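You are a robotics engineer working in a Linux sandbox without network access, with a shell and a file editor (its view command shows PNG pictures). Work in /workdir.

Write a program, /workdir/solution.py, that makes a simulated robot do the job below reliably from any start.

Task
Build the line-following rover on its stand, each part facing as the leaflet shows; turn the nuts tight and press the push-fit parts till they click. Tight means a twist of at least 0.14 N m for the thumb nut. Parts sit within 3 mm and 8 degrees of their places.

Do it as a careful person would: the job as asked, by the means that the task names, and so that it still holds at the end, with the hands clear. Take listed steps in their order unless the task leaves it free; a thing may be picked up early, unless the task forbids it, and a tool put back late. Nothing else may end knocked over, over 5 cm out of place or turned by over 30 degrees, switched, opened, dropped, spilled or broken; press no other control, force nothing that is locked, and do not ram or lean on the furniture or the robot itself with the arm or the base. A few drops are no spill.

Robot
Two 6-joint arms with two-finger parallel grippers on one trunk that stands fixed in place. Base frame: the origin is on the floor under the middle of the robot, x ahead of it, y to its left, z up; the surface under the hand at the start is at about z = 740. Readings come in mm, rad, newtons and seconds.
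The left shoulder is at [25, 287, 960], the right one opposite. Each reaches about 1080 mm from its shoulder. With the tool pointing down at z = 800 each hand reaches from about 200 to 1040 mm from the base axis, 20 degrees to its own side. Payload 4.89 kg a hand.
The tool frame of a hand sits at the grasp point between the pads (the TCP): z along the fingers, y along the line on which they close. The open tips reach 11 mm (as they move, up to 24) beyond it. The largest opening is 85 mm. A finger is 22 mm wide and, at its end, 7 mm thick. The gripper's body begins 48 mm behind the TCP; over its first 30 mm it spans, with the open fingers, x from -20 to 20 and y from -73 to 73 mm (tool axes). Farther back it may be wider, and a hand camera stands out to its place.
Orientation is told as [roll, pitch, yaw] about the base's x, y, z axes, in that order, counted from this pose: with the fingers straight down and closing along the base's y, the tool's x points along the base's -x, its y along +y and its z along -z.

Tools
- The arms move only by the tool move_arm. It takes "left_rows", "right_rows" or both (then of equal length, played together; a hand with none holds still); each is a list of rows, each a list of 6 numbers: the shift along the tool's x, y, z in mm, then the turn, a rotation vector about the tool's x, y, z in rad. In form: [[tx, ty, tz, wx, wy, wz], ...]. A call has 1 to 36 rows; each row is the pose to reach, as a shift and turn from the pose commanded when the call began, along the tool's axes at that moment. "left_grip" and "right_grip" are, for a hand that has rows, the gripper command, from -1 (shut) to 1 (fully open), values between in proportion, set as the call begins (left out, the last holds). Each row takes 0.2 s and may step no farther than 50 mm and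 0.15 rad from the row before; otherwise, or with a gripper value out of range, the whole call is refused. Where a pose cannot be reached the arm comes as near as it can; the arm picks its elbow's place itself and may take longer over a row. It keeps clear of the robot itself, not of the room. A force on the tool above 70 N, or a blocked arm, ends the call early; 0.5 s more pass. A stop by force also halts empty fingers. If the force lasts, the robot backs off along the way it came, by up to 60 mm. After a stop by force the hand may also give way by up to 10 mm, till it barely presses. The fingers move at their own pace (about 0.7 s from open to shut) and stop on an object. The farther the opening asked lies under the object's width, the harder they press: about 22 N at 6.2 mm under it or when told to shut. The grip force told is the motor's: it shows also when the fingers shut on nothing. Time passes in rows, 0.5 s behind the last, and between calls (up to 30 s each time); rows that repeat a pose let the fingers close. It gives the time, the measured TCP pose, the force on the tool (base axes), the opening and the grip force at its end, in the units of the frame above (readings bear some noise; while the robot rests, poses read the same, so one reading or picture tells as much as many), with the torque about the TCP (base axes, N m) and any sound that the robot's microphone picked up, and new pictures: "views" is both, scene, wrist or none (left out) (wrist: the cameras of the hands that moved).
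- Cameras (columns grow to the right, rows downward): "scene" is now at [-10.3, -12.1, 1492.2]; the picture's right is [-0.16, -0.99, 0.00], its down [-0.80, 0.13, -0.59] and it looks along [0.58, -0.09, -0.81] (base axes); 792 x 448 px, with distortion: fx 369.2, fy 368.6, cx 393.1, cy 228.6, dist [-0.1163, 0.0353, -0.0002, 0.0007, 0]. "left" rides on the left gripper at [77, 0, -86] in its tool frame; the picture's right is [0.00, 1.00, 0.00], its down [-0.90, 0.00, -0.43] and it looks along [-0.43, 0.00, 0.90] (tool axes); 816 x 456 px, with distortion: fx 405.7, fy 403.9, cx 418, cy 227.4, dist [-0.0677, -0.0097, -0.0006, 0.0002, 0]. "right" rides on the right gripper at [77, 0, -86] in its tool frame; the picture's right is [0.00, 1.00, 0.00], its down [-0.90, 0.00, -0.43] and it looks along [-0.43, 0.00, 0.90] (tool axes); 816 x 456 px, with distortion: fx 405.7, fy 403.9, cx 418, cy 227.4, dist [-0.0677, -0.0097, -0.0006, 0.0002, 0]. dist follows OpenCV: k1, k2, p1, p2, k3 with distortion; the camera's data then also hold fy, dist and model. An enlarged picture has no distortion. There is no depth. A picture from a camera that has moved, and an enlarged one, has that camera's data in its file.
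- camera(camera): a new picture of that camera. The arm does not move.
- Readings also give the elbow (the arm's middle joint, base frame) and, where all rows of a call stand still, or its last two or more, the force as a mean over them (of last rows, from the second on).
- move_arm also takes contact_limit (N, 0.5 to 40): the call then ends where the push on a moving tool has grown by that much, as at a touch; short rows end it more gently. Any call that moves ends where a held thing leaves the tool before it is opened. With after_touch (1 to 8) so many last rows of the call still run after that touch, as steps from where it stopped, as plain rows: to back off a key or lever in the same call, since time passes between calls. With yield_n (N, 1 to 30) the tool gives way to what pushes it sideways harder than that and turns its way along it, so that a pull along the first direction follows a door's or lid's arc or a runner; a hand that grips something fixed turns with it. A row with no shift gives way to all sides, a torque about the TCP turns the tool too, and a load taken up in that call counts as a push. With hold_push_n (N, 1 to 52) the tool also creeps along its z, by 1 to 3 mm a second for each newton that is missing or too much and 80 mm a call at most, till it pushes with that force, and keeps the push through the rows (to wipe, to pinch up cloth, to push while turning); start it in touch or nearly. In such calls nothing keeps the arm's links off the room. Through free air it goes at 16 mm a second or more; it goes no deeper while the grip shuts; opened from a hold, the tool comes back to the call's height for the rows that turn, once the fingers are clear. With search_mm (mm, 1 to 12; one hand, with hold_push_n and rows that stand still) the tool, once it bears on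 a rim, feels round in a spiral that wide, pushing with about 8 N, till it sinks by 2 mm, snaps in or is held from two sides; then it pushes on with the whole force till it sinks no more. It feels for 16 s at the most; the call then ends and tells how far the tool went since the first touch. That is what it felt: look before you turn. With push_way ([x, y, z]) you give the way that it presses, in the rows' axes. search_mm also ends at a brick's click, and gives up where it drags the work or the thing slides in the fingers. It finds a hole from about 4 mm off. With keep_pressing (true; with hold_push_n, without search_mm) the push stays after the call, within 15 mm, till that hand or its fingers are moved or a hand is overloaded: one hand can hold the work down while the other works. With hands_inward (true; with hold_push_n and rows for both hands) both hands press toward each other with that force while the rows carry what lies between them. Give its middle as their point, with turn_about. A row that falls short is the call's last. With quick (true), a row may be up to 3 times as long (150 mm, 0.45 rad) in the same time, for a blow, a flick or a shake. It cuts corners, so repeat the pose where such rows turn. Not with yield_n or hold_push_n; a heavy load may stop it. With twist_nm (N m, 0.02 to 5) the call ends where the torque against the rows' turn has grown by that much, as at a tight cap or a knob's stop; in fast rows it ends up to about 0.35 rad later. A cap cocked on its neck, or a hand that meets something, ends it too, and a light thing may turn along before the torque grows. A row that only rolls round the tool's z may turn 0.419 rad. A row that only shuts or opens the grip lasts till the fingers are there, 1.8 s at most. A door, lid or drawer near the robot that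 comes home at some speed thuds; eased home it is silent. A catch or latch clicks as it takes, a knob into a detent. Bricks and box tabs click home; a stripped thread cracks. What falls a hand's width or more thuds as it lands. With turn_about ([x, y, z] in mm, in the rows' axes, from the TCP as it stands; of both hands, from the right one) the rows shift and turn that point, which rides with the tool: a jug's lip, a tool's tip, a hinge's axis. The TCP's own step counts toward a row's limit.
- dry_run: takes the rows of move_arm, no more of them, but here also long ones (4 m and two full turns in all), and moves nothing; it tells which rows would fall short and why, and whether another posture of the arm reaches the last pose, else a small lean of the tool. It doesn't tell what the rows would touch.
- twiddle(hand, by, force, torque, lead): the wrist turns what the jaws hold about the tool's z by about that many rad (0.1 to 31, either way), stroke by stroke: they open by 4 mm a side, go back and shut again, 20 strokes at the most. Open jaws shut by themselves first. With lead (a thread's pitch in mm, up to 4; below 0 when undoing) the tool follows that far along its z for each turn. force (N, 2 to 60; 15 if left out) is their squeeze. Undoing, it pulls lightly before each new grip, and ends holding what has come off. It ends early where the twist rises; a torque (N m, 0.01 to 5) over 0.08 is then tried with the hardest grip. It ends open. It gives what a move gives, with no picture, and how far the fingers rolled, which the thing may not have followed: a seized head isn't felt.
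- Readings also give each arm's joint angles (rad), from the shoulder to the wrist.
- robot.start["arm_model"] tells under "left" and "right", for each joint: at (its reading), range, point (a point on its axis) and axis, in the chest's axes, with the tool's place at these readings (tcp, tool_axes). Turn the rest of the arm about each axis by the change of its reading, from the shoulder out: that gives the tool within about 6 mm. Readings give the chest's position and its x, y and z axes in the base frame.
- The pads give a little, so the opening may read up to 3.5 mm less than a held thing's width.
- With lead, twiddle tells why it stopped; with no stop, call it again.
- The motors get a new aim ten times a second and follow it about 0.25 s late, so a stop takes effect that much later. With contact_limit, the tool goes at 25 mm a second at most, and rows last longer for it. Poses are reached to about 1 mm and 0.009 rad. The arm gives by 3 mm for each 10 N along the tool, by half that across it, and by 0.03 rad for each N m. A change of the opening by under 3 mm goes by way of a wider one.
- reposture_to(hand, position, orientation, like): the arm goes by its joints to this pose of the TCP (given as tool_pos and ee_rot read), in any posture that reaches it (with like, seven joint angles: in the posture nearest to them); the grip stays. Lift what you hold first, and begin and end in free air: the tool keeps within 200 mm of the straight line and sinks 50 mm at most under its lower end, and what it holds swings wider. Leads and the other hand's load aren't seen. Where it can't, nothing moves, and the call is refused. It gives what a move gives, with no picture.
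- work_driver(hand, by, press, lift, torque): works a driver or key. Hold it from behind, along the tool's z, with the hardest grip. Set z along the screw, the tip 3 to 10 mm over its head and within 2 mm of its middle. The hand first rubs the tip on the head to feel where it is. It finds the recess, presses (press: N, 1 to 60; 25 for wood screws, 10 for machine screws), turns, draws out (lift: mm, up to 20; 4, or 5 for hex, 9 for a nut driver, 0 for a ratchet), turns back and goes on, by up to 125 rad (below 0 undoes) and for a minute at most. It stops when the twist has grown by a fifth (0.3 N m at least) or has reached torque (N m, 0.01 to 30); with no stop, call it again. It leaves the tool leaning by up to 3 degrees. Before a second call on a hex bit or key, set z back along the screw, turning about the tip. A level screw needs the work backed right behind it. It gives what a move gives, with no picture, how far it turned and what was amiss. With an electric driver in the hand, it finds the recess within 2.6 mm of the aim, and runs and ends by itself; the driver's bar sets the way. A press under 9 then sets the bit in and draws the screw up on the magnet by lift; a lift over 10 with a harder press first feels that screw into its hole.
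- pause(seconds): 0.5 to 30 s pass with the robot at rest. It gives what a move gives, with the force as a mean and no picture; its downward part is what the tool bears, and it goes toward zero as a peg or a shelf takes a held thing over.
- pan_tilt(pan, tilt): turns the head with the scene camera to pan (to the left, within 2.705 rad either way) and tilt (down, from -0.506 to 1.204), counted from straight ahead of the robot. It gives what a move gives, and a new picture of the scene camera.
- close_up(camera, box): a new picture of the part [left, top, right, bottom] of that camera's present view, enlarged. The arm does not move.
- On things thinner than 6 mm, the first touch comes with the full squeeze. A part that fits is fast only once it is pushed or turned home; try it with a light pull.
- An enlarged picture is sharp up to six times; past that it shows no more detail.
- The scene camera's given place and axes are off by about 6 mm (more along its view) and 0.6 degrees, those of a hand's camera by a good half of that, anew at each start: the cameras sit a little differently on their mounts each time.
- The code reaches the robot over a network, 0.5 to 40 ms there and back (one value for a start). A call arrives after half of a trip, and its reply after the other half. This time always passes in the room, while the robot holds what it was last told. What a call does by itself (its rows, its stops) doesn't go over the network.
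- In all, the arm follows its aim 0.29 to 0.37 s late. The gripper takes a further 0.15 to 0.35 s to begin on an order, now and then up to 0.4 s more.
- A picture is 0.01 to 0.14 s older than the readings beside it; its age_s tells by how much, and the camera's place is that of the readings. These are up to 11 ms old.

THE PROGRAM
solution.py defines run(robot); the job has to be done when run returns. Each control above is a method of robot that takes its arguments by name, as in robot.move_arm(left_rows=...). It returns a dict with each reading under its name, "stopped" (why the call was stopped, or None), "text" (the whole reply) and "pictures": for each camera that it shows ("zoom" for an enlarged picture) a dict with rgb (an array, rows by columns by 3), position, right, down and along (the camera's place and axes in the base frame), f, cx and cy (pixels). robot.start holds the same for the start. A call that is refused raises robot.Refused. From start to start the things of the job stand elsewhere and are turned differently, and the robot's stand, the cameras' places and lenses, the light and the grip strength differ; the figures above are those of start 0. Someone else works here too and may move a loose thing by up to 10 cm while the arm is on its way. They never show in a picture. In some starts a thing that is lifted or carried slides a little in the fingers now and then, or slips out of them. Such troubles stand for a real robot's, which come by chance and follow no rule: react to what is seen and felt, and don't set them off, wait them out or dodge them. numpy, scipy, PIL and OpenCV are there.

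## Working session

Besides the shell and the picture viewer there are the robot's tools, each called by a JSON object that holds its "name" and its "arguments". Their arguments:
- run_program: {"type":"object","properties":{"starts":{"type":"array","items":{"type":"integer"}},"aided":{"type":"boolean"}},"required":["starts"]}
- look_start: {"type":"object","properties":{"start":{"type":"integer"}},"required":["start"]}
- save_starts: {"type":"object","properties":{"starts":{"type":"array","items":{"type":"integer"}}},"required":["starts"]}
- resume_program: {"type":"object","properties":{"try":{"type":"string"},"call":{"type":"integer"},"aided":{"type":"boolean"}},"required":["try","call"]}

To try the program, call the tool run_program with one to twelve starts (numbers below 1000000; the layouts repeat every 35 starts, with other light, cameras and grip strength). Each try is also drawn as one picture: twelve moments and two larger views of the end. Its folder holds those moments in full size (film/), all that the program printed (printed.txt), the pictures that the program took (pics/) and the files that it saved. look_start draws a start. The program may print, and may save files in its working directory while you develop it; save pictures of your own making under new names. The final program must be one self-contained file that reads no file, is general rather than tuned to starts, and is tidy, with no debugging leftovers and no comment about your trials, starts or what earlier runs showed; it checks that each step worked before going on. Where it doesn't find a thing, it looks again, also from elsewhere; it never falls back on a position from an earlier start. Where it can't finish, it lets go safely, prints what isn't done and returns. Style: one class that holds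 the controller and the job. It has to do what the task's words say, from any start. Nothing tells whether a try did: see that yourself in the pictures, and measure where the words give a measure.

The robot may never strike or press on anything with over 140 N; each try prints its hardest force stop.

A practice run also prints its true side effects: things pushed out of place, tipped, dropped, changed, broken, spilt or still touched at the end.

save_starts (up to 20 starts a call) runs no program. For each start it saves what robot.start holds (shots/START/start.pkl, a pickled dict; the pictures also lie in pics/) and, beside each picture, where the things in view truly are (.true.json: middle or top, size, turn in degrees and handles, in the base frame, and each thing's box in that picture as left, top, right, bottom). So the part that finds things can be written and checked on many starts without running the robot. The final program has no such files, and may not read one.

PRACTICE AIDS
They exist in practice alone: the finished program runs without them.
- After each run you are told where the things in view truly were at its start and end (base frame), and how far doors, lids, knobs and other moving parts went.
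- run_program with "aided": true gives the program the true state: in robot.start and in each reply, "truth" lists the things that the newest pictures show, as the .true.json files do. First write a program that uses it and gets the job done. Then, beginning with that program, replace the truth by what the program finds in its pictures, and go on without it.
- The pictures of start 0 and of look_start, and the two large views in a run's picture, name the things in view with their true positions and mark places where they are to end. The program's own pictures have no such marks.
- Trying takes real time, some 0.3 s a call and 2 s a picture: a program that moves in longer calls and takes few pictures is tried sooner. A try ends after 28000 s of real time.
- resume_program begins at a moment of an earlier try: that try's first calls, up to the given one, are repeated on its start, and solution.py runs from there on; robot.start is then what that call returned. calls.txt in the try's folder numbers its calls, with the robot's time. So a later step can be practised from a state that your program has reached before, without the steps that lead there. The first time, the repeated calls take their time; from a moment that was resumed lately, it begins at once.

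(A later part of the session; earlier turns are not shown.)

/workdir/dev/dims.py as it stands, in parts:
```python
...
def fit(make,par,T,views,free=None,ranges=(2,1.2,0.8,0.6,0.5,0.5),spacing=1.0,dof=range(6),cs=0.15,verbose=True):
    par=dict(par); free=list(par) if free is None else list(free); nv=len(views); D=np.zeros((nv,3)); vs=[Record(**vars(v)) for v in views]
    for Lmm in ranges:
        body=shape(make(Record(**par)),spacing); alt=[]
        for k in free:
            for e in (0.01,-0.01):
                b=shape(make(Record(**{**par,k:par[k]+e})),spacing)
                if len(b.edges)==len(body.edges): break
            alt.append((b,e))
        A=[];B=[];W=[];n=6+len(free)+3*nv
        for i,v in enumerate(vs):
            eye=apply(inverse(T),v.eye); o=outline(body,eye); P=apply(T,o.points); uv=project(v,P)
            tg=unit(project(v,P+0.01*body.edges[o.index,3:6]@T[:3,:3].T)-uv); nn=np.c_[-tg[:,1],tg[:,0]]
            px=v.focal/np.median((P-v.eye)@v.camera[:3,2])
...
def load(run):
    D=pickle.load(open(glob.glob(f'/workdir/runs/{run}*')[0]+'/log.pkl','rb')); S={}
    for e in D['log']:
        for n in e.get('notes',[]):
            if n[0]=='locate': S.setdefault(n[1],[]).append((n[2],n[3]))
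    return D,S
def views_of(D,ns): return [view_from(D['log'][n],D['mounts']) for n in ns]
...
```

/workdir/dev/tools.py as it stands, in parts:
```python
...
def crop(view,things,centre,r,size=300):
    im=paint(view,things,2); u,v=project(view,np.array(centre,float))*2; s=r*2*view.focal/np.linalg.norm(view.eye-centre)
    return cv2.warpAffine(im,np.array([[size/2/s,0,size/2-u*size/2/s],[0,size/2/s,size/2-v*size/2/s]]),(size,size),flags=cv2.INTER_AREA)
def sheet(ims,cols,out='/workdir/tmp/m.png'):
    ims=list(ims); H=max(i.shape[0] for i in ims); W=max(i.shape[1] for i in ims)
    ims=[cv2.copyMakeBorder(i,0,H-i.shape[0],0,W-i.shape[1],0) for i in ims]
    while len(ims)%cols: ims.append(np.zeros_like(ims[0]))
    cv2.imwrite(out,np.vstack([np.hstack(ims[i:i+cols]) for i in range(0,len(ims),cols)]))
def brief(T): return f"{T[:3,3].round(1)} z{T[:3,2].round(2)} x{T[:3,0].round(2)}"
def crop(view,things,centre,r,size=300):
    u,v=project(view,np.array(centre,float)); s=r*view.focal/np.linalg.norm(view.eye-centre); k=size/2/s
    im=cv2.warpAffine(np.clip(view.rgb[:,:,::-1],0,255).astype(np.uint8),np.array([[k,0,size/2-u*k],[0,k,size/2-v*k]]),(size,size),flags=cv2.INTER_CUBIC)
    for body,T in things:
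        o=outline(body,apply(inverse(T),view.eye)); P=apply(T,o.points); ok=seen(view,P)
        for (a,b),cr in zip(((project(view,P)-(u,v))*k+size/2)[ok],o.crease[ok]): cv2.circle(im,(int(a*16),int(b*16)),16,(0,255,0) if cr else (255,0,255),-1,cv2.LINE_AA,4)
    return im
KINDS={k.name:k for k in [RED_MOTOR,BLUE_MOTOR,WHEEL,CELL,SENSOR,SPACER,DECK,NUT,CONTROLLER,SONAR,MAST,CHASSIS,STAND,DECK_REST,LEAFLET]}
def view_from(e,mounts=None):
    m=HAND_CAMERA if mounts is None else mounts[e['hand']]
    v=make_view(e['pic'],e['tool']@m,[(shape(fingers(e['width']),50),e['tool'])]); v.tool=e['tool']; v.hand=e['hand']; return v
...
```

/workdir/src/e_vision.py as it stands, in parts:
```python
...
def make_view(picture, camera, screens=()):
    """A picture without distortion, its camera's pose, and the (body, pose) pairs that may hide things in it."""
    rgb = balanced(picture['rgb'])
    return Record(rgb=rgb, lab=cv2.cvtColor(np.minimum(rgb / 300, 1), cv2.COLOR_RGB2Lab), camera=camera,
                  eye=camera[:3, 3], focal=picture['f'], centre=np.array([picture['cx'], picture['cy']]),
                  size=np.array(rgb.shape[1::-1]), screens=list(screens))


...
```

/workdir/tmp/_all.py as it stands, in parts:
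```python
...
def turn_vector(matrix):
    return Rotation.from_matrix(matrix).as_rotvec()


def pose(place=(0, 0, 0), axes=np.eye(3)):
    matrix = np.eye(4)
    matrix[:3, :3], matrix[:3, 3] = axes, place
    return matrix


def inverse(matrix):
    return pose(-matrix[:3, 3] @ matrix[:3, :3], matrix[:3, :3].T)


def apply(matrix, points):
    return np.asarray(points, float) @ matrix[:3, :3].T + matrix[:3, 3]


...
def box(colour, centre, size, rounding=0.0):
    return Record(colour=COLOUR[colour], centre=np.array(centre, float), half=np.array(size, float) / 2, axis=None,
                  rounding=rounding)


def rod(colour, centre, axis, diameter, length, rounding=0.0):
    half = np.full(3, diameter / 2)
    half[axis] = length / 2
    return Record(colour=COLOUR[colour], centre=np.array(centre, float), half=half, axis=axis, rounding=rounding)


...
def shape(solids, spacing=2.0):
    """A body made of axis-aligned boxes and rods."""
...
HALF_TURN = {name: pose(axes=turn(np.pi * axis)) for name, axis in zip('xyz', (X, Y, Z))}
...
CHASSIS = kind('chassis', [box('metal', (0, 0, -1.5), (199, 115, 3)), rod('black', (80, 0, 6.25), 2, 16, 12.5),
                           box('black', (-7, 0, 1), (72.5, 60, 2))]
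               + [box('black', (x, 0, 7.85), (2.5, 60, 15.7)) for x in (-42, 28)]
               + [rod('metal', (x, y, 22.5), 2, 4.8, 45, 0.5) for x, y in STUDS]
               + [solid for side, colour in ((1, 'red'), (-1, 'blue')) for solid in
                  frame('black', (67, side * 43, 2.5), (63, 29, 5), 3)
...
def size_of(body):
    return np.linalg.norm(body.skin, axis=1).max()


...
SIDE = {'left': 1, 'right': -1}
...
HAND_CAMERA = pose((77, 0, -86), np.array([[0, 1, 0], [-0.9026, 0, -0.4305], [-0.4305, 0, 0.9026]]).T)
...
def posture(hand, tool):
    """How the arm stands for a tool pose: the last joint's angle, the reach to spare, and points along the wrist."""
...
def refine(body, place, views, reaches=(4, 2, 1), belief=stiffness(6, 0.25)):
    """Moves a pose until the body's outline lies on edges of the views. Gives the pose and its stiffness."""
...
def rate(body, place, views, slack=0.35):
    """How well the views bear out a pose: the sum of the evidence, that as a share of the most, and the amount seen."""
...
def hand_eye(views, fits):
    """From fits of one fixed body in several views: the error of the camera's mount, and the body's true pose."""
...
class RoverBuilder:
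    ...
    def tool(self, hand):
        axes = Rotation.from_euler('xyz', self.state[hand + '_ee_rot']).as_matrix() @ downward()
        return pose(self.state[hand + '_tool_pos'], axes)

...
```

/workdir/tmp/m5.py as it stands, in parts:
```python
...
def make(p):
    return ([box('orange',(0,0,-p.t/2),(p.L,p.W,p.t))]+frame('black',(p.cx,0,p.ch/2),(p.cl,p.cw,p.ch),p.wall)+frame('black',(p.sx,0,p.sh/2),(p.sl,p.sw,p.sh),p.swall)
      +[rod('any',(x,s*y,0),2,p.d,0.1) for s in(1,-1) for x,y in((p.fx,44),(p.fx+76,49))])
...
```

View /workdir/tmp/m.png

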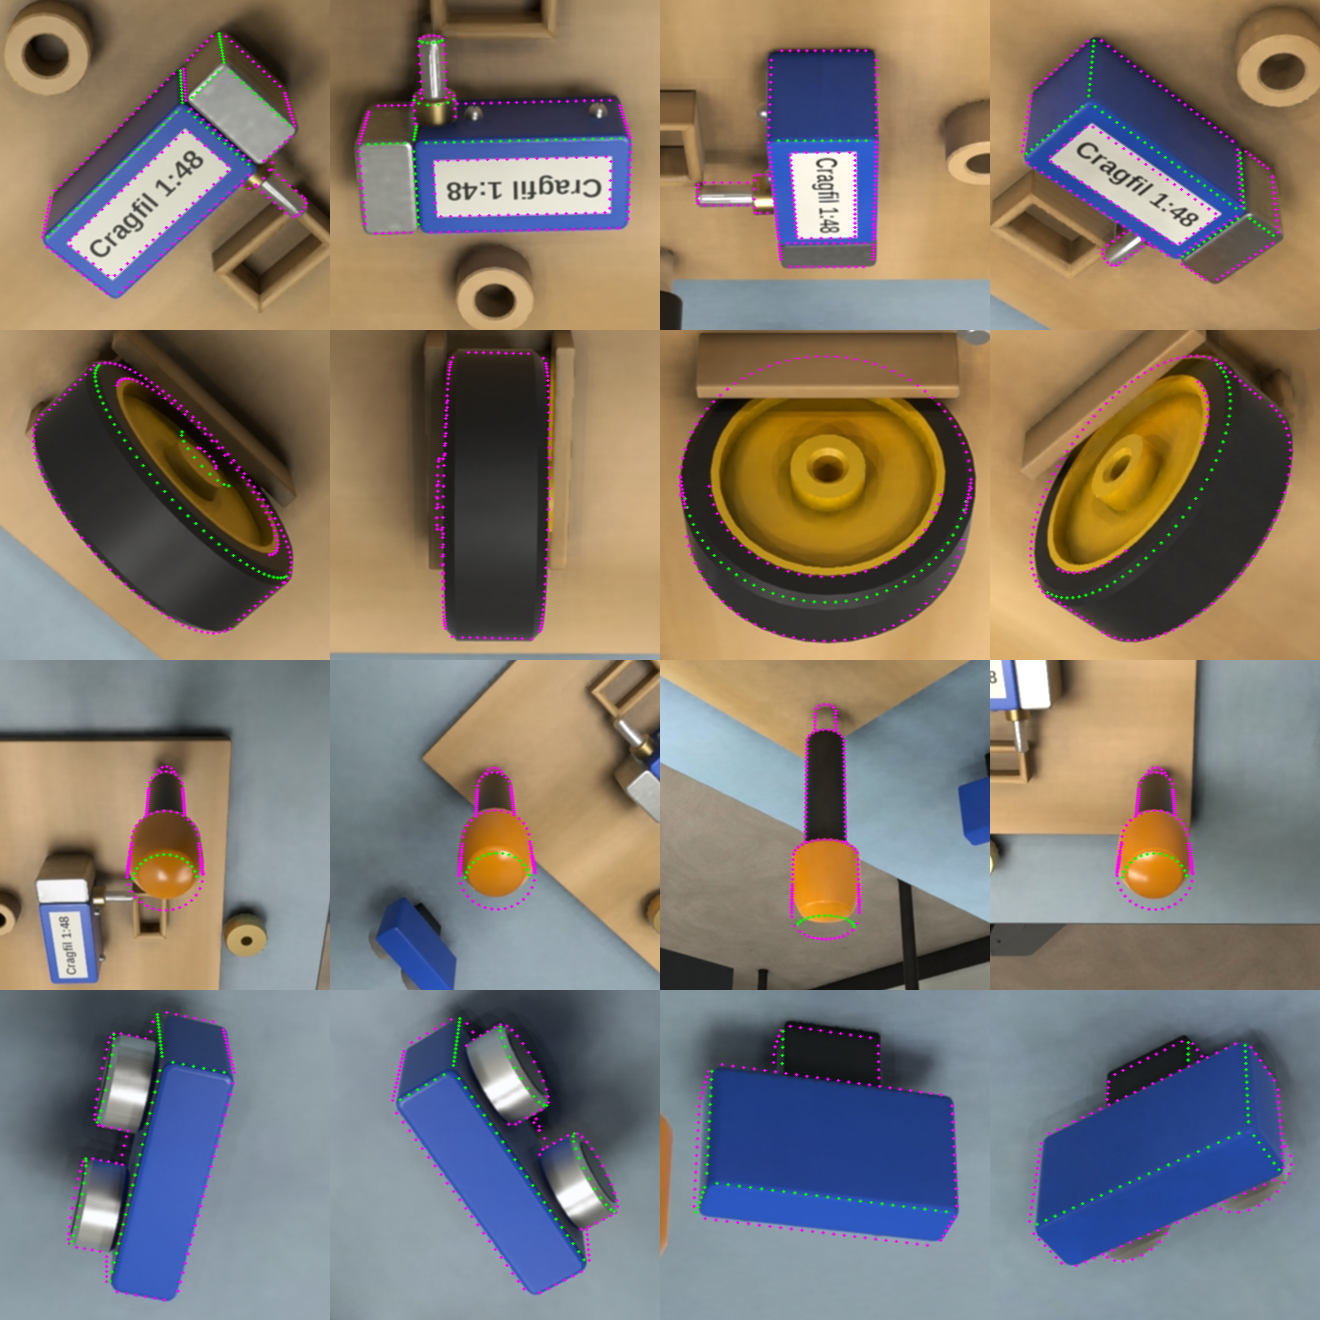

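```bash
cd /workdir; cat > tmp/t9.py <<'EOF'
exec(open('/workdir/dev/dims.py').read())
D,S=load('013'); ims=[]
def add(name,i,which,draw=True):
    T,ns=S[name][i]; vs=views_of(D,ns); k=KINDS[name]; T=refine(k.body,T,vs,(4,2,1,0.6))[0]; print(name,brief(T),round(rate(k.body,T,vs).share,2))
    for j in which: ims.append(crop(vs[j],[(k.body,T)] if draw else [],T[:3,3],size_of(k.body)*1.1,330))
add('wheel',0,(4,5),False); add('mast',0,(4,5),False); add('thumb nut',0,(0,2)); add('thumb nut',1,(3,4),False); add('spacer',0,(0,2)); add('cell',0,(0,2)); add('line sensor',0,(0,2)); add('controller',0,(0,2))
sheet(ims,4)
EOF
python tmp/t9.py
```

```text
wheel [ 589.8 -165.6  775.9] z[ 0.1  -0.02  0.99] x[-0.99  0.01  0.1 ] 0.5
mast [ 452.3 -369.2  796.5] z[0.   0.01 1.  ] x[ 0.99  0.13 -0.  ] 0.25
thumb nut [ 554.7 -357.   755. ] z[0.02 0.   1.  ] x[ 0.7   0.72 -0.02] 0.34
thumb nut [ 676.9 -314.9  746.8] z[0.04 0.   1.  ] x[ 0.76  0.65 -0.03] 0.39
spacer [437.3  85.8 755.4] z[-0.01  0.01  1.  ] x[ 0.35  0.94 -0.  ] 0.37
cell [427.2   0.3 749.4] z[ 0.28 -0.6   0.75] x[0.9  0.43 0.  ] 0.57
line sensor [396.8 -90.9 750.5] z[-0.03  0.01  1.  ] x[0.98 0.18 0.02] 0.65
controller [ 460.9 -125.9  758.2] z[-0.01 -0.    1.  ] x[1.   0.   0.01] 0.45
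```

View /workdir/tmp/m.png

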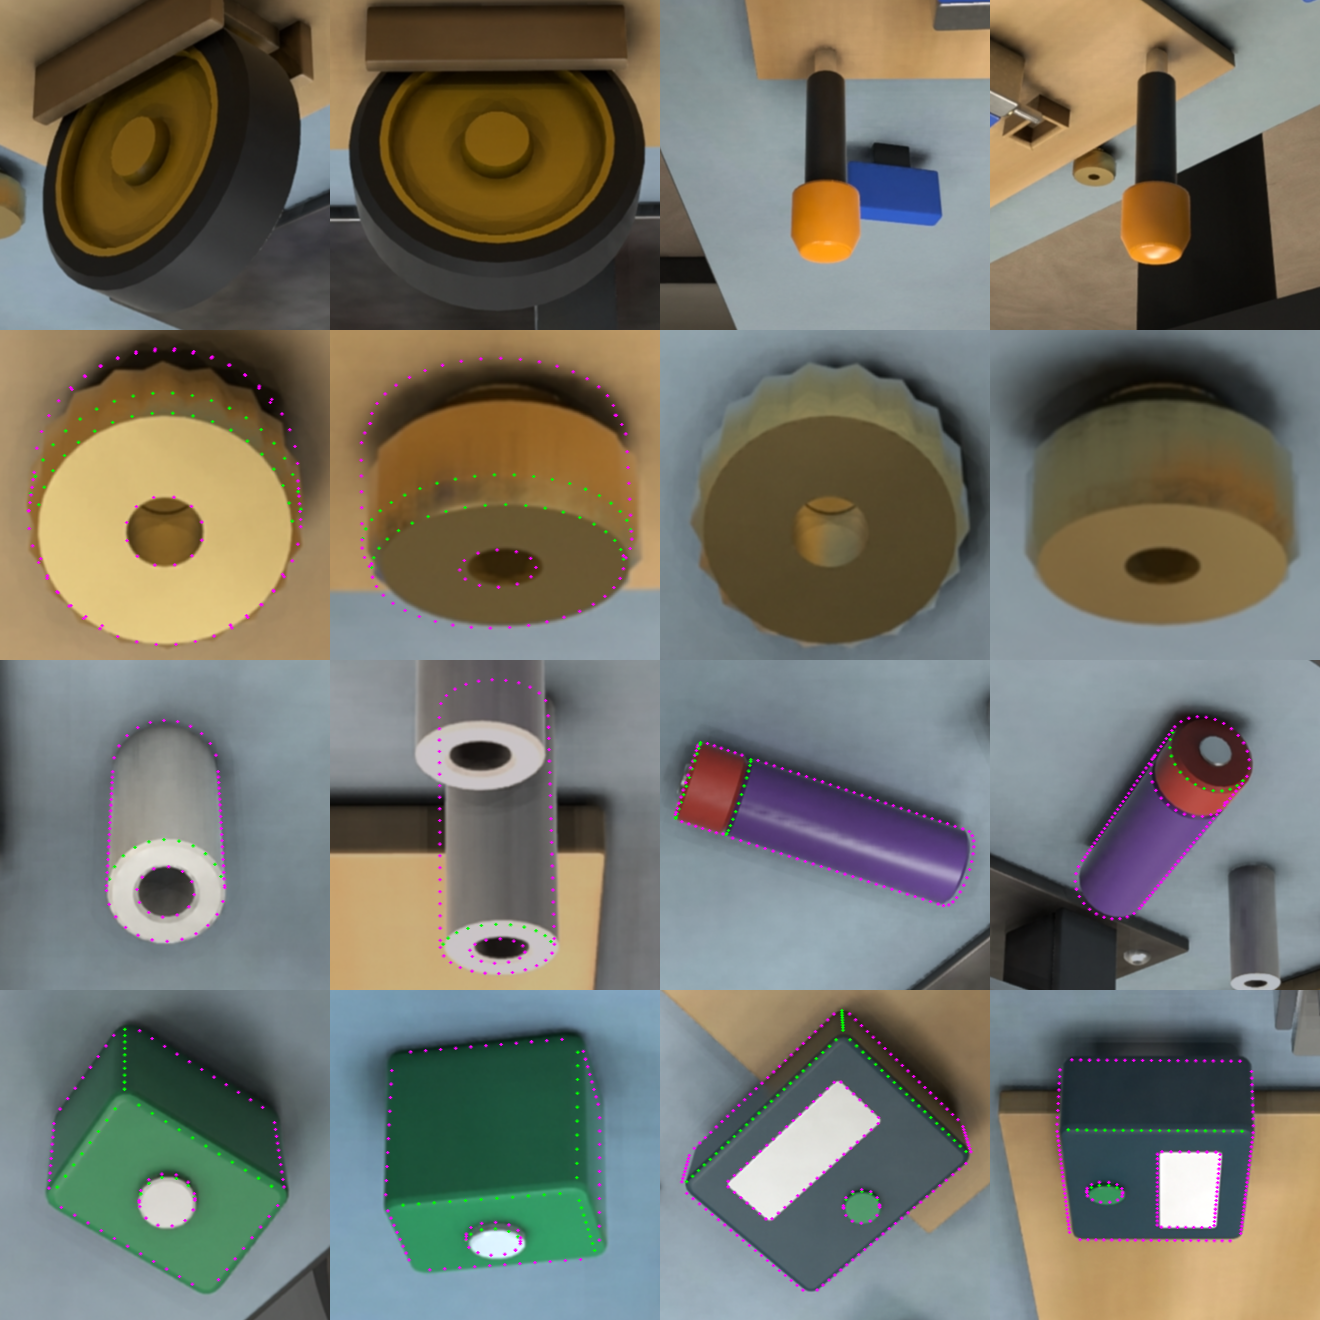

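```bash
cd /workdir; cat > tmp/t10.py <<'EOF'
exec(open('/workdir/dev/dims.py').read())
D,S=load('013')
def show(name,i,make,par,**k):
    T,ns=S[name][i]; vs=views_of(D,ns); T=refine(KINDS[name].body,T,vs,(4,2,1,0.6))[0]; print(name)
    par,T,v2,body=fit(make,par,T,vs,cs=1.0,**k)
    for n,v,w in zip(ns,vs,v2):
        e=D['log'][n]; d=w.eye-v.eye; loc=apply(inverse(v.camera),T[:3,3])
        print('   ',e['hand'][0],'toolz',v.tool[:3,2],'toolx',v.tool[:3,0],'cam corr',d@v.camera[:3,:3],'loc',loc.round(0), 'roll',round(posture(e['hand'],v.tool).roll,1))
show('line sensor',0,lambda p:[box('green',(0,0,0),(p.a,p.b,p.c),p.r),rod('white',(0,0,p.c/2+p.h/2),2,p.d,p.h)],dict(a=21,b=15,c=20,r=1.3,h=.8,d=5.8))
show('spacer',0,lambda p:[rod('white',(0,0,0),2,p.d,p.h,p.r),rod('any',(0,0,p.h/2),2,p.i,0.1)],dict(d=12,h=30,r=.4,i=5.8))
show('controller',0,lambda p:[box('teal',(0,0,0),(p.a,p.b,p.c),p.r),box('white',(p.lx,0,p.c/2),(p.la,p.lb,0.1)),rod('green',(p.dx,0,p.c/2+p.h/2),2,p.d,p.h)],dict(a=40,b=50,c=18,r=1.5,lx=7,la=13,lb=34,dx=-11,h=.8,d=7.8))
for nm,side in (('blue motor',-1),('red motor',1)):
  show(nm,0,lambda p:[box(nm.split()[0],(-27.5+p.a/2,0,0),(p.a,p.b,p.c),p.r),box('metal',(-27.5+p.L-p.cap/2,0,0),(p.cap,p.b2,p.c2),p.r2),box('white',(p.lx,0,p.c/2),(p.la,p.lb,.1)),rod('brass',(p.sx,side*(p.b/2+p.bl/2),0),1,p.bd,p.bl),rod('metal',(p.sx,side*(p.b/2+p.sl/2),0),1,p.sd,p.sl,.5)],dict(a=43.3,b=21,c=22,r=1.2,L=55,cap=11.6,b2=21,c2=22,r2=1.4,lx=-5.5,la=36,lb=12.7,sx=12.4,bl=5.3,bd=8.5,sl=18,sd=5))
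EOF
python tmp/t10.py
```

```text
line sensor
res 0.027 [396.7 -90.8 750.3] z[-0. -0.  1.] x[0.98 0.19 0.  ] cam 0.5 {'a': 22.12, 'b': 15.99, 'c': 21.27, 'r': 2.33, 'h': 0.74, 'd': 5.81}
    r toolz [-0. -0. -1.] toolx [ 0.71 -0.71  0.  ] cam corr [-0.12 -0.09  0.07] loc [ -1.  -0. 219.] roll -1.9
    r toolz [-0. -0. -1.] toolx [-1. -0.  0.] cam corr [-0.04  0.14  0.07] loc [  1.  -1. 221.] roll 0.5
    r toolz [ 0.   -0.56 -0.83] toolx [-0.    0.83 -0.56] cam corr [-0.31  0.02 -0.18] loc [ -0.  -1. 289.] roll 2.5
    r toolz [ 0. -0. -1.] toolx [ 0.7   0.71 -0.  ] cam corr [-0.24 -0.38  0.37] loc [ -1.  -2. 220.] roll 2.8
    r toolz [ 0.4  -0.4  -0.83] toolx [-0.58  0.59 -0.56] cam corr [-0.51  0.14  0.01] loc [ -1.  -2. 290.] roll 1.9
    r toolz [-0.01  0.57 -0.82] toolx [ 0.   -0.82 -0.57] cam corr [-0.38  0.32 -0.22] loc [ -2.  -2. 291.] roll -1.9
spacer
res 0.034 [437.2  85.8 755.4] z[-0.  0.  1.] x[ 0.11  0.99 -0.  ] cam 0.49 {'d': 11.93, 'h': 29.71, 'r': -0.12, 'i': 5.65}
    l toolz [-0. -0. -1.] toolx [ 1.  0. -0.] cam corr [-0.02 -0.09  0.09] loc [  2.   2. 219.] roll 2.7
    l toolz [ 0. -0. -1.] toolx [-1.  0. -0.] cam corr [-0.19 -0.   -0.04] loc [  2.   4. 219.] roll -0.5
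    l toolz [-0.01  0.57 -0.82] toolx [ 0.   -0.82 -0.57] cam corr [-0.49  0.07  0.02] loc [  1.   3. 289.] roll -2.5
    l toolz [ 0.01 -0.56 -0.83] toolx [-0.    0.83 -0.56] cam corr [-0.41  0.2  -0.01] loc [  2.   4. 290.] roll 1.8
    l toolz [-0.4  -0.4  -0.82] toolx [ 0.58  0.58 -0.57] cam corr [-0.32 -0.1  -0.07] loc [  0.   3. 288.] roll 2.4
    l toolz [-0. -0. -1.] toolx [ 0. -1.  0.] cam corr [-0.05 -0.13  0.04] loc [  0.   3. 219.] roll -2.1
controller
res 0.023 [ 461.  -125.8  757.7] z[-0.  0.  1.] x[1. 0. 0.] cam 0.59 {'a': 39.88, 'b': 49.68, 'c': 19.92, 'r': 2.35, 'lx': 7.04, 'la': 12.98, 'lb': 33.93, 'dx': -10.97, 'h': 1.09, 'd': 7.7}
    r toolz [ 0. -0. -1.] toolx [ 0.71 -0.7   0.  ] cam corr [-0.29 -0.01  0.05] loc [ -2.  -1. 219.] roll -2.0
    r toolz [-0. -0. -1.] toolx [-1. -0.  0.] cam corr [-0.13  0.12  0.08] loc [ -0.  -1. 221.] roll 0.4
    r toolz [ 0.   -0.56 -0.83] toolx [-0.    0.83 -0.56] cam corr [-0.28  0.19 -0.33] loc [ -1.  -0. 291.] roll 2.4
    r toolz [-0.21 -0.21 -0.95] toolx [ 0.68  0.67 -0.3 ] cam corr [-0.3  -0.17  0.37] loc [ -1.  -3. 220.] roll 2.8
    r toolz [ 0.41 -0.39 -0.82] toolx [-0.58  0.58 -0.57] cam corr [-0.51  0.04 -0.  ] loc [ -2.  -1. 290.] roll 1.7
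    r toolz [-0.    0.57 -0.82] toolx [-0.   -0.82 -0.57] cam corr [-0.59  0.09 -0.06] loc [ -3.  -2. 291.] roll -1.9
blue motor
res 0.022 [ 495.  -304.8  759.3] z[0.01 0.   1.  ] x[ 0.03 -1.   -0.  ] cam 0.38 {'a': 43.62, 'b': 21.73, 'c': 22.36, 'r': 1.11, 'L': 55.61, 'cap': 12.23, 'b2': 22.01, 'c2': 23.13, 'r2': 2.15, 'lx': -5.88, 'la': 36.16, 'lb': 13.15, 'sx': 12.11, 'bl': 5.29, 'bd': 8.87, 'sl': 17.58, 'sd': 4.95}
    r toolz [-0. -0. -1.] toolx [ 0.71 -0.71 -0.  ] cam corr [-0.1  -0.21  0.14] loc [ -0.  -1. 220.] roll -2.4
    r toolz [ 0. -0. -1.] toolx [-1. -0. -0.] cam corr [-0.17  0.04  0.36] loc [ -2.  -3. 221.] roll -0.0
    r toolz [ 0.   -0.56 -0.83] toolx [-0.    0.83 -0.56] cam corr [-0.08 -0.04 -0.16] loc [ -1.  -1. 290.] roll 2.2
    r toolz [-0.21 -0.21 -0.95] toolx [ 0.67  0.67 -0.3 ] cam corr [-0.4   0.01  0.12] loc [ -1.  -3. 222.] roll 2.5
    r toolz [ 0.4  -0.4  -0.83] toolx [-0.58  0.58 -0.56] cam corr [-0.35  0.3  -0.25] loc [ -2.  -2. 290.] roll 1.3
    r toolz [ 0.    0.57 -0.82] toolx [ 0.   -0.82 -0.57] cam corr [-0.36  0.17 -0.07] loc [ -1.  -3. 289.] roll -2.3
red motor
res 0.029 [399.6 141.1 751. ] z[-1.   -0.04  0.  ] x[ 0.04 -1.    0.  ] cam 0.55 {'a': 43.8, 'b': 21.69, 'c': 22.05, 'r': 1.22, 'L': 55.52, 'cap': 11.57, 'b2': 20.96, 'c2': 22.03, 'r2': 0.69, 'lx': -5.76, 'la': 36.01, 'lb': 13.12, 'sx': 12.3, 'bl': 5.34, 'bd': 8.75, 'sl': 17.85, 'sd': 4.85}
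    l toolz [-0.    0.01 -1.  ] toolx [-1.   -0.01  0.  ] cam corr [ 0.01 -0.16  0.26] loc [  1.   4. 220.] roll -0.4
    l toolz [ 0. -0. -1.] toolx [ 0.71 -0.71  0.  ] cam corr [ 0.32 -0.15 -0.13] loc [  1.   3. 218.] roll -2.7
    l toolz [ 0.01 -0.57 -0.82] toolx [ 0.    0.82 -0.57] cam corr [-0.55  0.06 -0.44] loc [  2.   3. 289.] roll 2.0
    l toolz [-0. -0. -1.] toolx [ 0.7   0.71 -0.  ] cam corr [ 0.01 -0.06  0.22] loc [  3.   3. 219.] roll 2.0
    l toolz [ 0.4   0.4  -0.83] toolx [-0.58 -0.58 -0.56] cam corr [-0.25  0.25  0.44] loc [  0.   5. 289.] roll -1.8
    l toolz [ 0.    0.57 -0.82] toolx [-0.   -0.82 -0.57] cam corr [-0.16  0.11 -0.24] loc [ -0.   3. 290.] roll -2.5
```

```bash
cd /workdir; cat > tmp/t11.py <<'EOF'
exec(open('/workdir/dev/dims.py').read())
D0=pickle.load(open('runs/011_start0/log.pkl','rb'))
D,S=load('013')
st=pickle.load(open('shots/0/start.pkl','rb')); print({k:(p['f'],p['cx'],p['cy']) for k,p in st['pictures'].items()})
for e in D0['log'][:2]+D['log'][:3]: print(e['pic']['rgb'].shape,e['pic']['f'],e['pic']['cx'],e['pic']['cy'],e['radius'])
models={'line sensor':[box('green',(0,0,0),(22,16,21),2),rod('white',(0,0,10.9),2,5.8,.8)],'spacer':[rod('white',(0,0,0),2,12,29.8,0),rod('any',(0,0,14.9),2,5.7,0.1)],
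 'controller':[box('teal',(0,0,0),(39.9,49.7,20),2.3),box('white',(7,0,10),(13,34,0.1)),rod('green',(-11,0,10.5),2,7.7,1)]}
for dlt in (-0.5,0,0.5):
    def vw(e,m):
        v=view_from(e,m); v.centre=v.centre+dlt; return v
    mounts={}
    for h in SIDE:
        vs=[vw(e,None) for e in D0['log'] if e['hand']==h and e['radius']==200]
        fits=[refine(CHASSIS.body,D0['things'][0][1],[v],(8,5,2.5,1.2,0.7)) for v in vs]
        err,C=hand_eye(vs,fits); print(dlt,h,C[:3,3],err[:3,3],turn_vector(err[:3,:3])*1000); mounts[h]=HAND_CAMERA@err
    for name,sol in models.items():
        T,ns=S[name][0]; vs=[vw(D['log'][n],mounts) for n in ns]; T=refine(KINDS[name].body,T,vs,(4,2,1,0.6))[0]
        par,T,v2,body=fit(lambda p:sol,{},T,vs,cs=1.0,verbose=False)
        d=np.array([(w.eye-v.eye)@v.camera[:3,:3] for v,w in zip(vs,v2)]); print('   ',name,T[:3,3],d.mean(0),d.std(0))
EOF
python tmp/t11.py
```

```text
{'scene': (369.2, 393.1, 228.6), 'right': (405.7, 418.0, 227.4), 'left': (405.7, 418.0, 227.4)}
(453, 816, 3) 328.3 423.9 224.4 200
(453, 816, 3) 328.3 423.9 224.4 200
(453, 816, 3) 1206.6 411.1 239.4 40.25964474345328
(453, 816, 3) 1214.8 409.6 235.0 40.25964474345328
(453, 816, 3) 1609.2 412.1 233.7 40.25964474345328
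-0.5 left [585.06 -10.13 772.32] [-1.36 -4.01  0.77] [-0.44 -1.29  1.64]
-0.5 right [584.95  -9.98 771.97] [-0.13  1.05  0.46] [1.04 1.87 2.18]
    line sensor [396.67 -90.84 749.87] [-0.01 -0.   -0.01] [0.16 0.15 0.12]
    spacer [437.24  85.89 754.9 ] [ 0.03 -0.02 -0.02] [0.14 0.09 0.02]
    controller [ 460.99 -125.85  757.27] [-0.13  0.04 -0.02] [0.14 0.11 0.26]
0 left [585.06 -10.11 772.31] [-1.16 -3.88  0.77] [-1.31 -0.68  2.  ]
0 right [584.98  -9.99 771.94] [0.09 1.25 0.46] [0.43 2.33 2.83]
    line sensor [396.67 -90.83 750.23] [-0.28 -0.04 -0.04] [0.17 0.18 0.13]
    spacer [437.22  85.85 755.28] [-0.24 -0.05 -0.03] [0.16 0.09 0.02]
    controller [ 461.02 -125.85  757.51] [-0.35 -0.05 -0.09] [0.16 0.11 0.19]
0.5 left [585.07 -10.12 772.27] [-0.99 -3.68  0.82] [-1.91  0.    2.63]
0.5 right [585.01 -10.01 771.92] [0.29 1.44 0.46] [-0.23  2.88  3.41]
    line sensor [396.69 -90.82 750.55] [-0.54 -0.12 -0.09] [0.18 0.22 0.11]
    spacer [437.21  85.81 755.61] [-0.5  -0.1  -0.06] [0.19 0.14 0.02]
    controller [ 461.06 -125.82  757.74] [-0.57 -0.12 -0.15] [0.17 0.13 0.14]
```

```bash
cd /workdir; sed -i "s/centre=np.array(\[picture\['cx'\], picture\['cy'\]\]),/centre=np.array([picture['cx'], picture['cy']]) - 0.5,/" src/e_vision.py; grep -n "picture\['cx'\]" src/e_vision.py
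cat > tmp/t12.py <<'EOF'
exec(open('/workdir/dev/dims.py').read())
D0=pickle.load(open('runs/011_start0/log.pkl','rb'))
D,S=load('013'); mounts={}
for h in SIDE:
    vs=[view_from(e) for e in D0['log'] if e['hand']==h and e['radius']==200]
    fits=[refine(CHASSIS.body,D0['things'][0][1],[v],(8,5,2.5,1.2,0.7)) for v in vs]
    err,C=hand_eye(vs,fits); mounts[h]=HAND_CAMERA@err
D['mounts']=mounts; pickle.dump(D,open('runs/013_start0/log.pkl','wb'))
EOF
python tmp/t12.py
cat > tmp/t13.py <<'EOF'
exec(open('/workdir/dev/dims.py').read())
D,S=load('013'); ims=[]
def show(name,i,make,par,pre=pose(),pics=(),**k):
    T,ns=S[name][i]; vs=views_of(D,ns); T=refine(KINDS[name].body,T,vs,(4,2,1,0.6))[0]@pre; print(name,end=' ')
    par,T,v2,body=fit(make,par,T,vs,**k)
    body=shape(make(Record(**par)),2)
    for j in pics: ims.append(crop(v2[j],[(body,T)],T[:3,3],size_of(body)*1.05,330))
show('line sensor',0,lambda p:[box('green',(0,0,0),(p.a,p.b,p.c),p.r),rod('white',(0,0,p.c/2+p.h/2),2,p.d,p.h)],dict(a=21,b=15,c=20,r=1.3,h=.8,d=5.8),pics=(0,2))
for i in (0,1): show('spacer',i,lambda p:[rod('white',(0,0,0),2,p.d,p.h),rod('any',(0,0,p.h/2),2,p.i,0.1)],dict(d=12,h=30,i=5.8))
show('controller',0,lambda p:[box('teal',(0,0,0),(p.a,p.b,p.c),p.r),box('white',(p.lx,0,p.c/2),(p.la,p.lb,0.1)),rod('green',(p.dx,0,p.c/2+p.h/2),2,p.d,p.h)],dict(a=40,b=50,c=20,r=1.5,lx=7,la=13,lb=34,dx=-11,h=.8,d=7.8),pics=(2,4))
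for nm,side in (('blue motor',-1),('red motor',1)):
  show(nm,0,lambda p:[box(nm.split()[0],(-27.5+p.a/2,0,0),(p.a,p.b,p.c),p.r),box('metal',(-27.5+p.L-p.cap/2,0,0),(p.cap,p.b2,p.c2),p.r2),box('white',(p.lx,0,p.c/2),(p.la,p.lb,.1)),rod('brass',(p.sx,side*(p.b/2+p.bl/2),0),1,p.bd,p.bl),rod('metal',(p.sx,side*(p.b/2+p.sl/2),0),1,p.sd,p.sl,.5)],dict(a=43.3,b=21,c=22,r=1.2,L=55,cap=11.6,b2=21,c2=22,r2=1.4,lx=-5.5,la=36,lb=12.7,sx=12.4,bl=5.3,bd=8.5,sl=18,sd=5))
show('cell',0,lambda p:[rod('purple',(p.red/2,0,0),0,p.d,p.L-p.red,p.r),rod('red',(-p.L/2+p.red/2,0,0),0,p.d2,p.red,p.r2),rod('metal',(-p.L/2-p.h/2,0,0),0,p.bd,p.h),rod('metal',(p.L/2,0,0),0,p.ed,.1)],dict(red=11.5,d=18,d2=18,L=64,r=1,r2=.5,h=.8,bd=6.5,ed=13),pics=(0,3))
for i in (0,1): show('thumb nut',i,lambda p:[rod('brass',(0,0,6.5-p.h/2),2,p.d,p.h),rod('brass',(0,0,6.5-p.t-p.k/2),2,p.kd,p.k),rod('brass',(0,0,6.5-p.H/2),2,p.cd,p.H),rod('any',(0,0,6.5),2,p.i,.1)],dict(h=9.5,d=19.2,t=1.5,k=7,kd=20.4,H=12.5,cd=14,i=5.8),pics=(0,2) if i else ())
show('sonar',0,lambda p:[box('blue',(0,0,0),(p.a,p.b,p.c),p.r),box('black',(p.fx,0,-p.c/2-p.fh/2),(p.fa,p.fb,p.fh),.6)]+[rod('metal',(-p.a/2-p.el/2,y*p.ey,p.ez),0,p.ed,p.el,.5) for y in (1,-1)]+[rod('black',(-p.a/2-p.el,y*p.ey,p.ez),0,p.id,.1) for y in (1,-1)],dict(a=12,b=44,c=24,r=1.5,fx=0,fh=12,fa=8,fb=18,el=7.3,ey=12,ez=0,ed=16,id=11.6),pics=(0,2,4,5))
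show('mast',0,lambda p:[rod('metal',(0,0,-50+p.pl/2),2,p.pd,p.pl,.6),rod('black',(0,0,-50+p.pl+p.sl/2),2,p.sd,p.sl,.8),rod('orange',(0,0,-50+p.pl+p.sl+p.hl/2),2,p.hd,p.hl,p.r),rod('orange',(0,0,-50+p.pl+p.sl+p.hl+p.tl/2-3),2,p.td,p.tl+6,p.r2)],dict(pl=14,pd=7.7,sl=47,sd=13.4,hl=16,hd=21.5,r=1.5,tl=5,td=17,r2=2.5),pics=(0,2,4,5),ranges=(3,2,1.2,.8,.6,.5))
show('wheel',0,lambda p:[rod('black',(0,0,0),1,p.d,p.w,p.r),rod('yellow',(0,p.w/2,0),1,p.rd,.1),rod('yellow',(0,-p.w/2,0),1,p.rd,.1),rod('any',(0,p.w/2+p.h1,0),1,p.hd,.1),rod('any',(0,-p.w/2-p.h2,0),1,p.hd2,.1),rod('black',(0,p.w/2+p.h1+.05,0),1,p.i,.1)],dict(d=55,w=18,r=2.5,rd=44,h1=.3,h2=.3,hd=14,hd2=13,i=6),pre=HALF_TURN['z'],pics=(1,2,3,5))
sheet(ims,5)
EOF
python tmp/t13.py
```

```text
65:                  eye=camera[:3, 3], focal=picture['f'], centre=np.array([picture['cx'], picture['cy']]) - 0.5,
line sensor res 0.043 [396.7 -90.8 749.8] z[-0.  0.  1.] x[0.98 0.19 0.  ] cam 0.1 {'a': 22.09, 'b': 16.04, 'c': 21.11, 'r': 2.27, 'h': 0.83, 'd': 5.86}
spacer res 0.051 [437.3  85.9 755. ] z[-0.  0.  1.] x[ 0.91 -0.41  0.  ] cam 0.09 {'d': 11.99, 'h': 29.6, 'i': 5.63}
spacer res 0.11 [437.4  93.2 757.9] z[ 0.   -0.51  0.86] x[ 1.   -0.06 -0.04] cam 0.02 {'d': 11.72, 'h': 29.82, 'i': 5.55}
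controller res 0.039 [ 460.9 -125.8  757.2] z[-0. -0.  1.] x[1. 0. 0.] cam 0.2 {'a': 40.0, 'b': 49.61, 'c': 19.95, 'r': 2.34, 'lx': 7.03, 'la': 12.99, 'lb': 34.05, 'dx': -10.99, 'h': 1.11, 'd': 7.7}
blue motor res 0.026 [ 495.  -304.8  758.9] z[0.01 0.   1.  ] x[ 0.03 -1.   -0.  ] cam 0.12 {'a': 43.48, 'b': 21.75, 'c': 22.35, 'r': 1.03, 'L': 55.66, 'cap': 12.36, 'b2': 22.04, 'c2': 22.98, 'r2': 2.16, 'lx': -5.87, 'la': 36.21, 'lb': 13.16, 'sx': 12.14, 'bl': 5.31, 'bd': 8.92, 'sl': 18.01, 'sd': 4.98}
red motor res 0.034 [399.8 141.2 750.5] z[-1.   -0.04  0.  ] x[ 0.04 -1.    0.  ] cam 0.23 {'a': 43.61, 'b': 21.49, 'c': 21.99, 'r': 0.86, 'L': 55.7, 'cap': 11.93, 'b2': 20.97, 'c2': 22.07, 'r2': 0.96, 'lx': -5.73, 'la': 36.13, 'lb': 12.62, 'sx': 12.31, 'bl': 5.44, 'bd': 8.68, 'sl': 17.92, 'sd': 4.86}
cell Traceback (most recent call last):
  File "/workdir/tmp/t13.py", line 13, in <module>
    show('cell',0,lambda p:[rod('purple',(p.red/2,0,0),0,p.d,p.L-p.red,p.r),rod('red',(-p.L/2+p.red/2,0,0),0,p.d2,p.red,p.r2),rod('metal',(-p.L/2-p.h/2,0,0),0,p.bd,p.h),rod('metal',(p.L/2,0,0),0,p.ed,.1)],dict(red=11.5,d=18,d2=18,L=64,r=1,r2=.5,h=.8,bd=6.5,ed=13),pics=(0,3))
    ~~~~^^^^^^^^^^^^^^^^^^^^^^^^^^^^^^^^^^^^^^^^^^^^^^^^^^^^^^^^^^^^^^^^^^^^^^^^^^^^^^^^^^^^^^^^^^^^^^^^^^^^^^^^^^^^^^^^^^^^^^^^^^^^^^^^^^^^^^^^^^^^^^^^^^^^^^^^^^^^^^^^^^^^^^^^^^^^^^^^^^^^^^^^^^^^^^^^^^^^^^^^^^^^^^^^^^^^^^^^^^^^^^^^^^^^^^^^^^^^^^^^^^^^^^^^^^^^^^^^^^^^^^^^^^^
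  File "/workdir/tmp/t13.py", line 5, in show
    par,T,v2,body=fit(make,par,T,vs,**k)
                  ~~~^^^^^^^^^^^^^^^^^^^
  File "<string>", line 32, in fit
IndexError: index 436 is out of bounds for axis 0 with size 436
```

View /workdir/tmp/m.png

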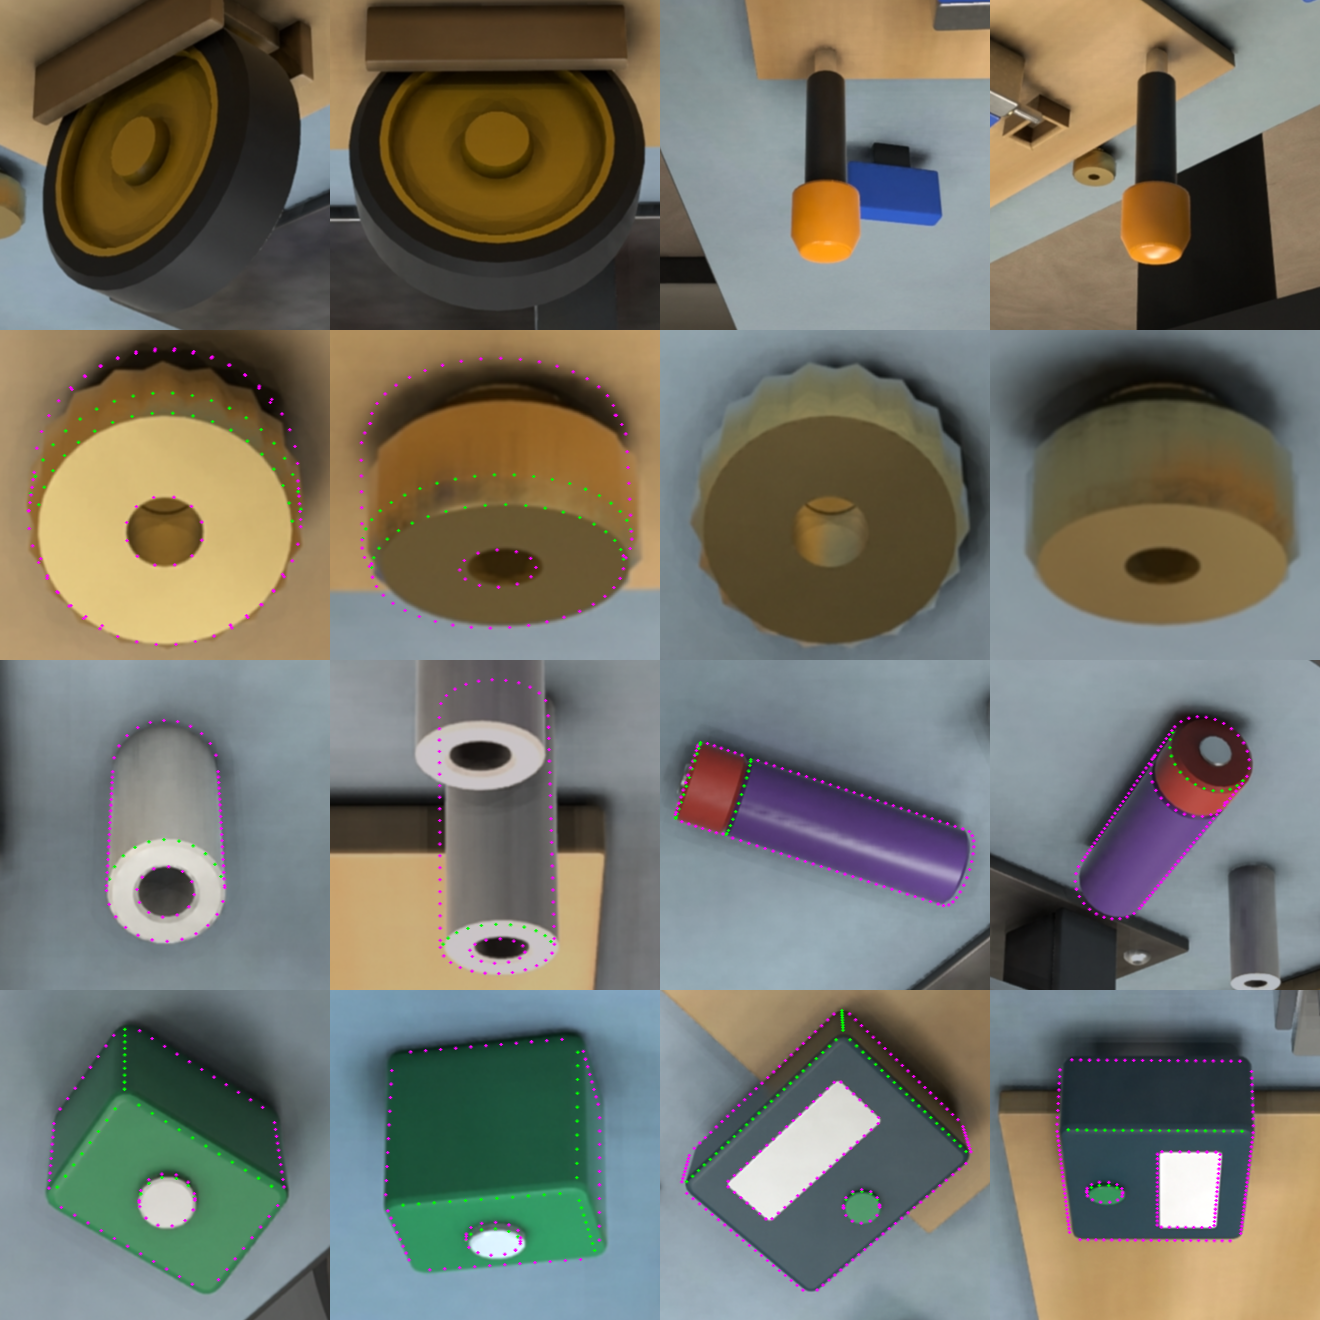

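```bash
cd /workdir; sed -i 's/par=dict(par); free=list(par) if/par={k:v+np.random.uniform(.011,.037)*(free is None or k in free) for k,v in par.items()}; free=list(par) if/; s/for e in (0.01,-0.01):/for e in (0.002,-0.002):/' dev/dims.py
sed -i "/^show('line sensor'/d; /^for i in (0,1): show('spacer'/d; /^show('controller'/d; /^for nm,side/d; /^  show(nm/d" tmp/t13.py; python tmp/t13.py
```

```text
cell res 0.026 [426.6   0.2 749. ] z[ 0.08 -0.16  0.98] x[0.91 0.42 0.  ] cam 0.11 {'red': 11.5, 'd': 17.93, 'd2': 17.92, 'L': 63.96, 'r': 1.45, 'r2': 1.61, 'h': 0.12, 'bd': 6.06, 'ed': 13.85}
thumb nut res 0.043 [ 554.9 -356.9  754.4] z[-0.  0.  1.] x[0.9  0.44 0.  ] cam 0.11 {'h': 9.02, 'd': 19.07, 't': 0.02, 'k': 9.0, 'kd': 19.09, 'H': 10.35, 'cd': 14.79, 'i': 5.73}
thumb nut res 0.041 [ 677.2 -314.8  746.2] z[ 0. -0.  1.] x[ 1.    0.09 -0.  ] cam 0.13 {'h': 8.98, 'd': 19.11, 't': 0.03, 'k': 8.94, 'kd': 19.13, 'H': 10.39, 'cd': 14.8, 'i': 5.73}
sonar res 0.025 [ 482.  -448.   764.9] z[0. 0. 1.] x[ 0.23  0.97 -0.  ] cam 0.12 {'a': 11.93, 'b': 43.93, 'c': 25.34, 'r': 1.96, 'fx': 0.42, 'fh': 12.52, 'fa': 6.86, 'fb': 17.71, 'el': 7.47, 'ey': 12.02, 'ez': -0.18, 'ed': 15.97, 'id': 12.17}
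mast res 0.045 [ 452.1 -369.   798.3] z[ 0. -0.  1.] x[ 0.76 -0.65 -0.  ] cam 0.12 {'pl': 12.94, 'pd': 7.96, 'sl': 46.47, 'sd': 13.61, 'hl': 15.21, 'hd': 21.83, 'r': 0.7, 'tl': 5.5, 'td': 17.87, 'r2': 2.81}
wheel res 0.033 [ 589.9 -166.   775.3] z[ 0.26 -0.    0.97] x[ 0.97  0.   -0.26] cam 0.15 {'d': 56.31, 'w': 18.01, 'r': 3.27, 'rd': 44.09, 'h1': 2.01, 'h2': 0.02, 'hd': 13.96, 'hd2': 12.01, 'i': 5.58}
```

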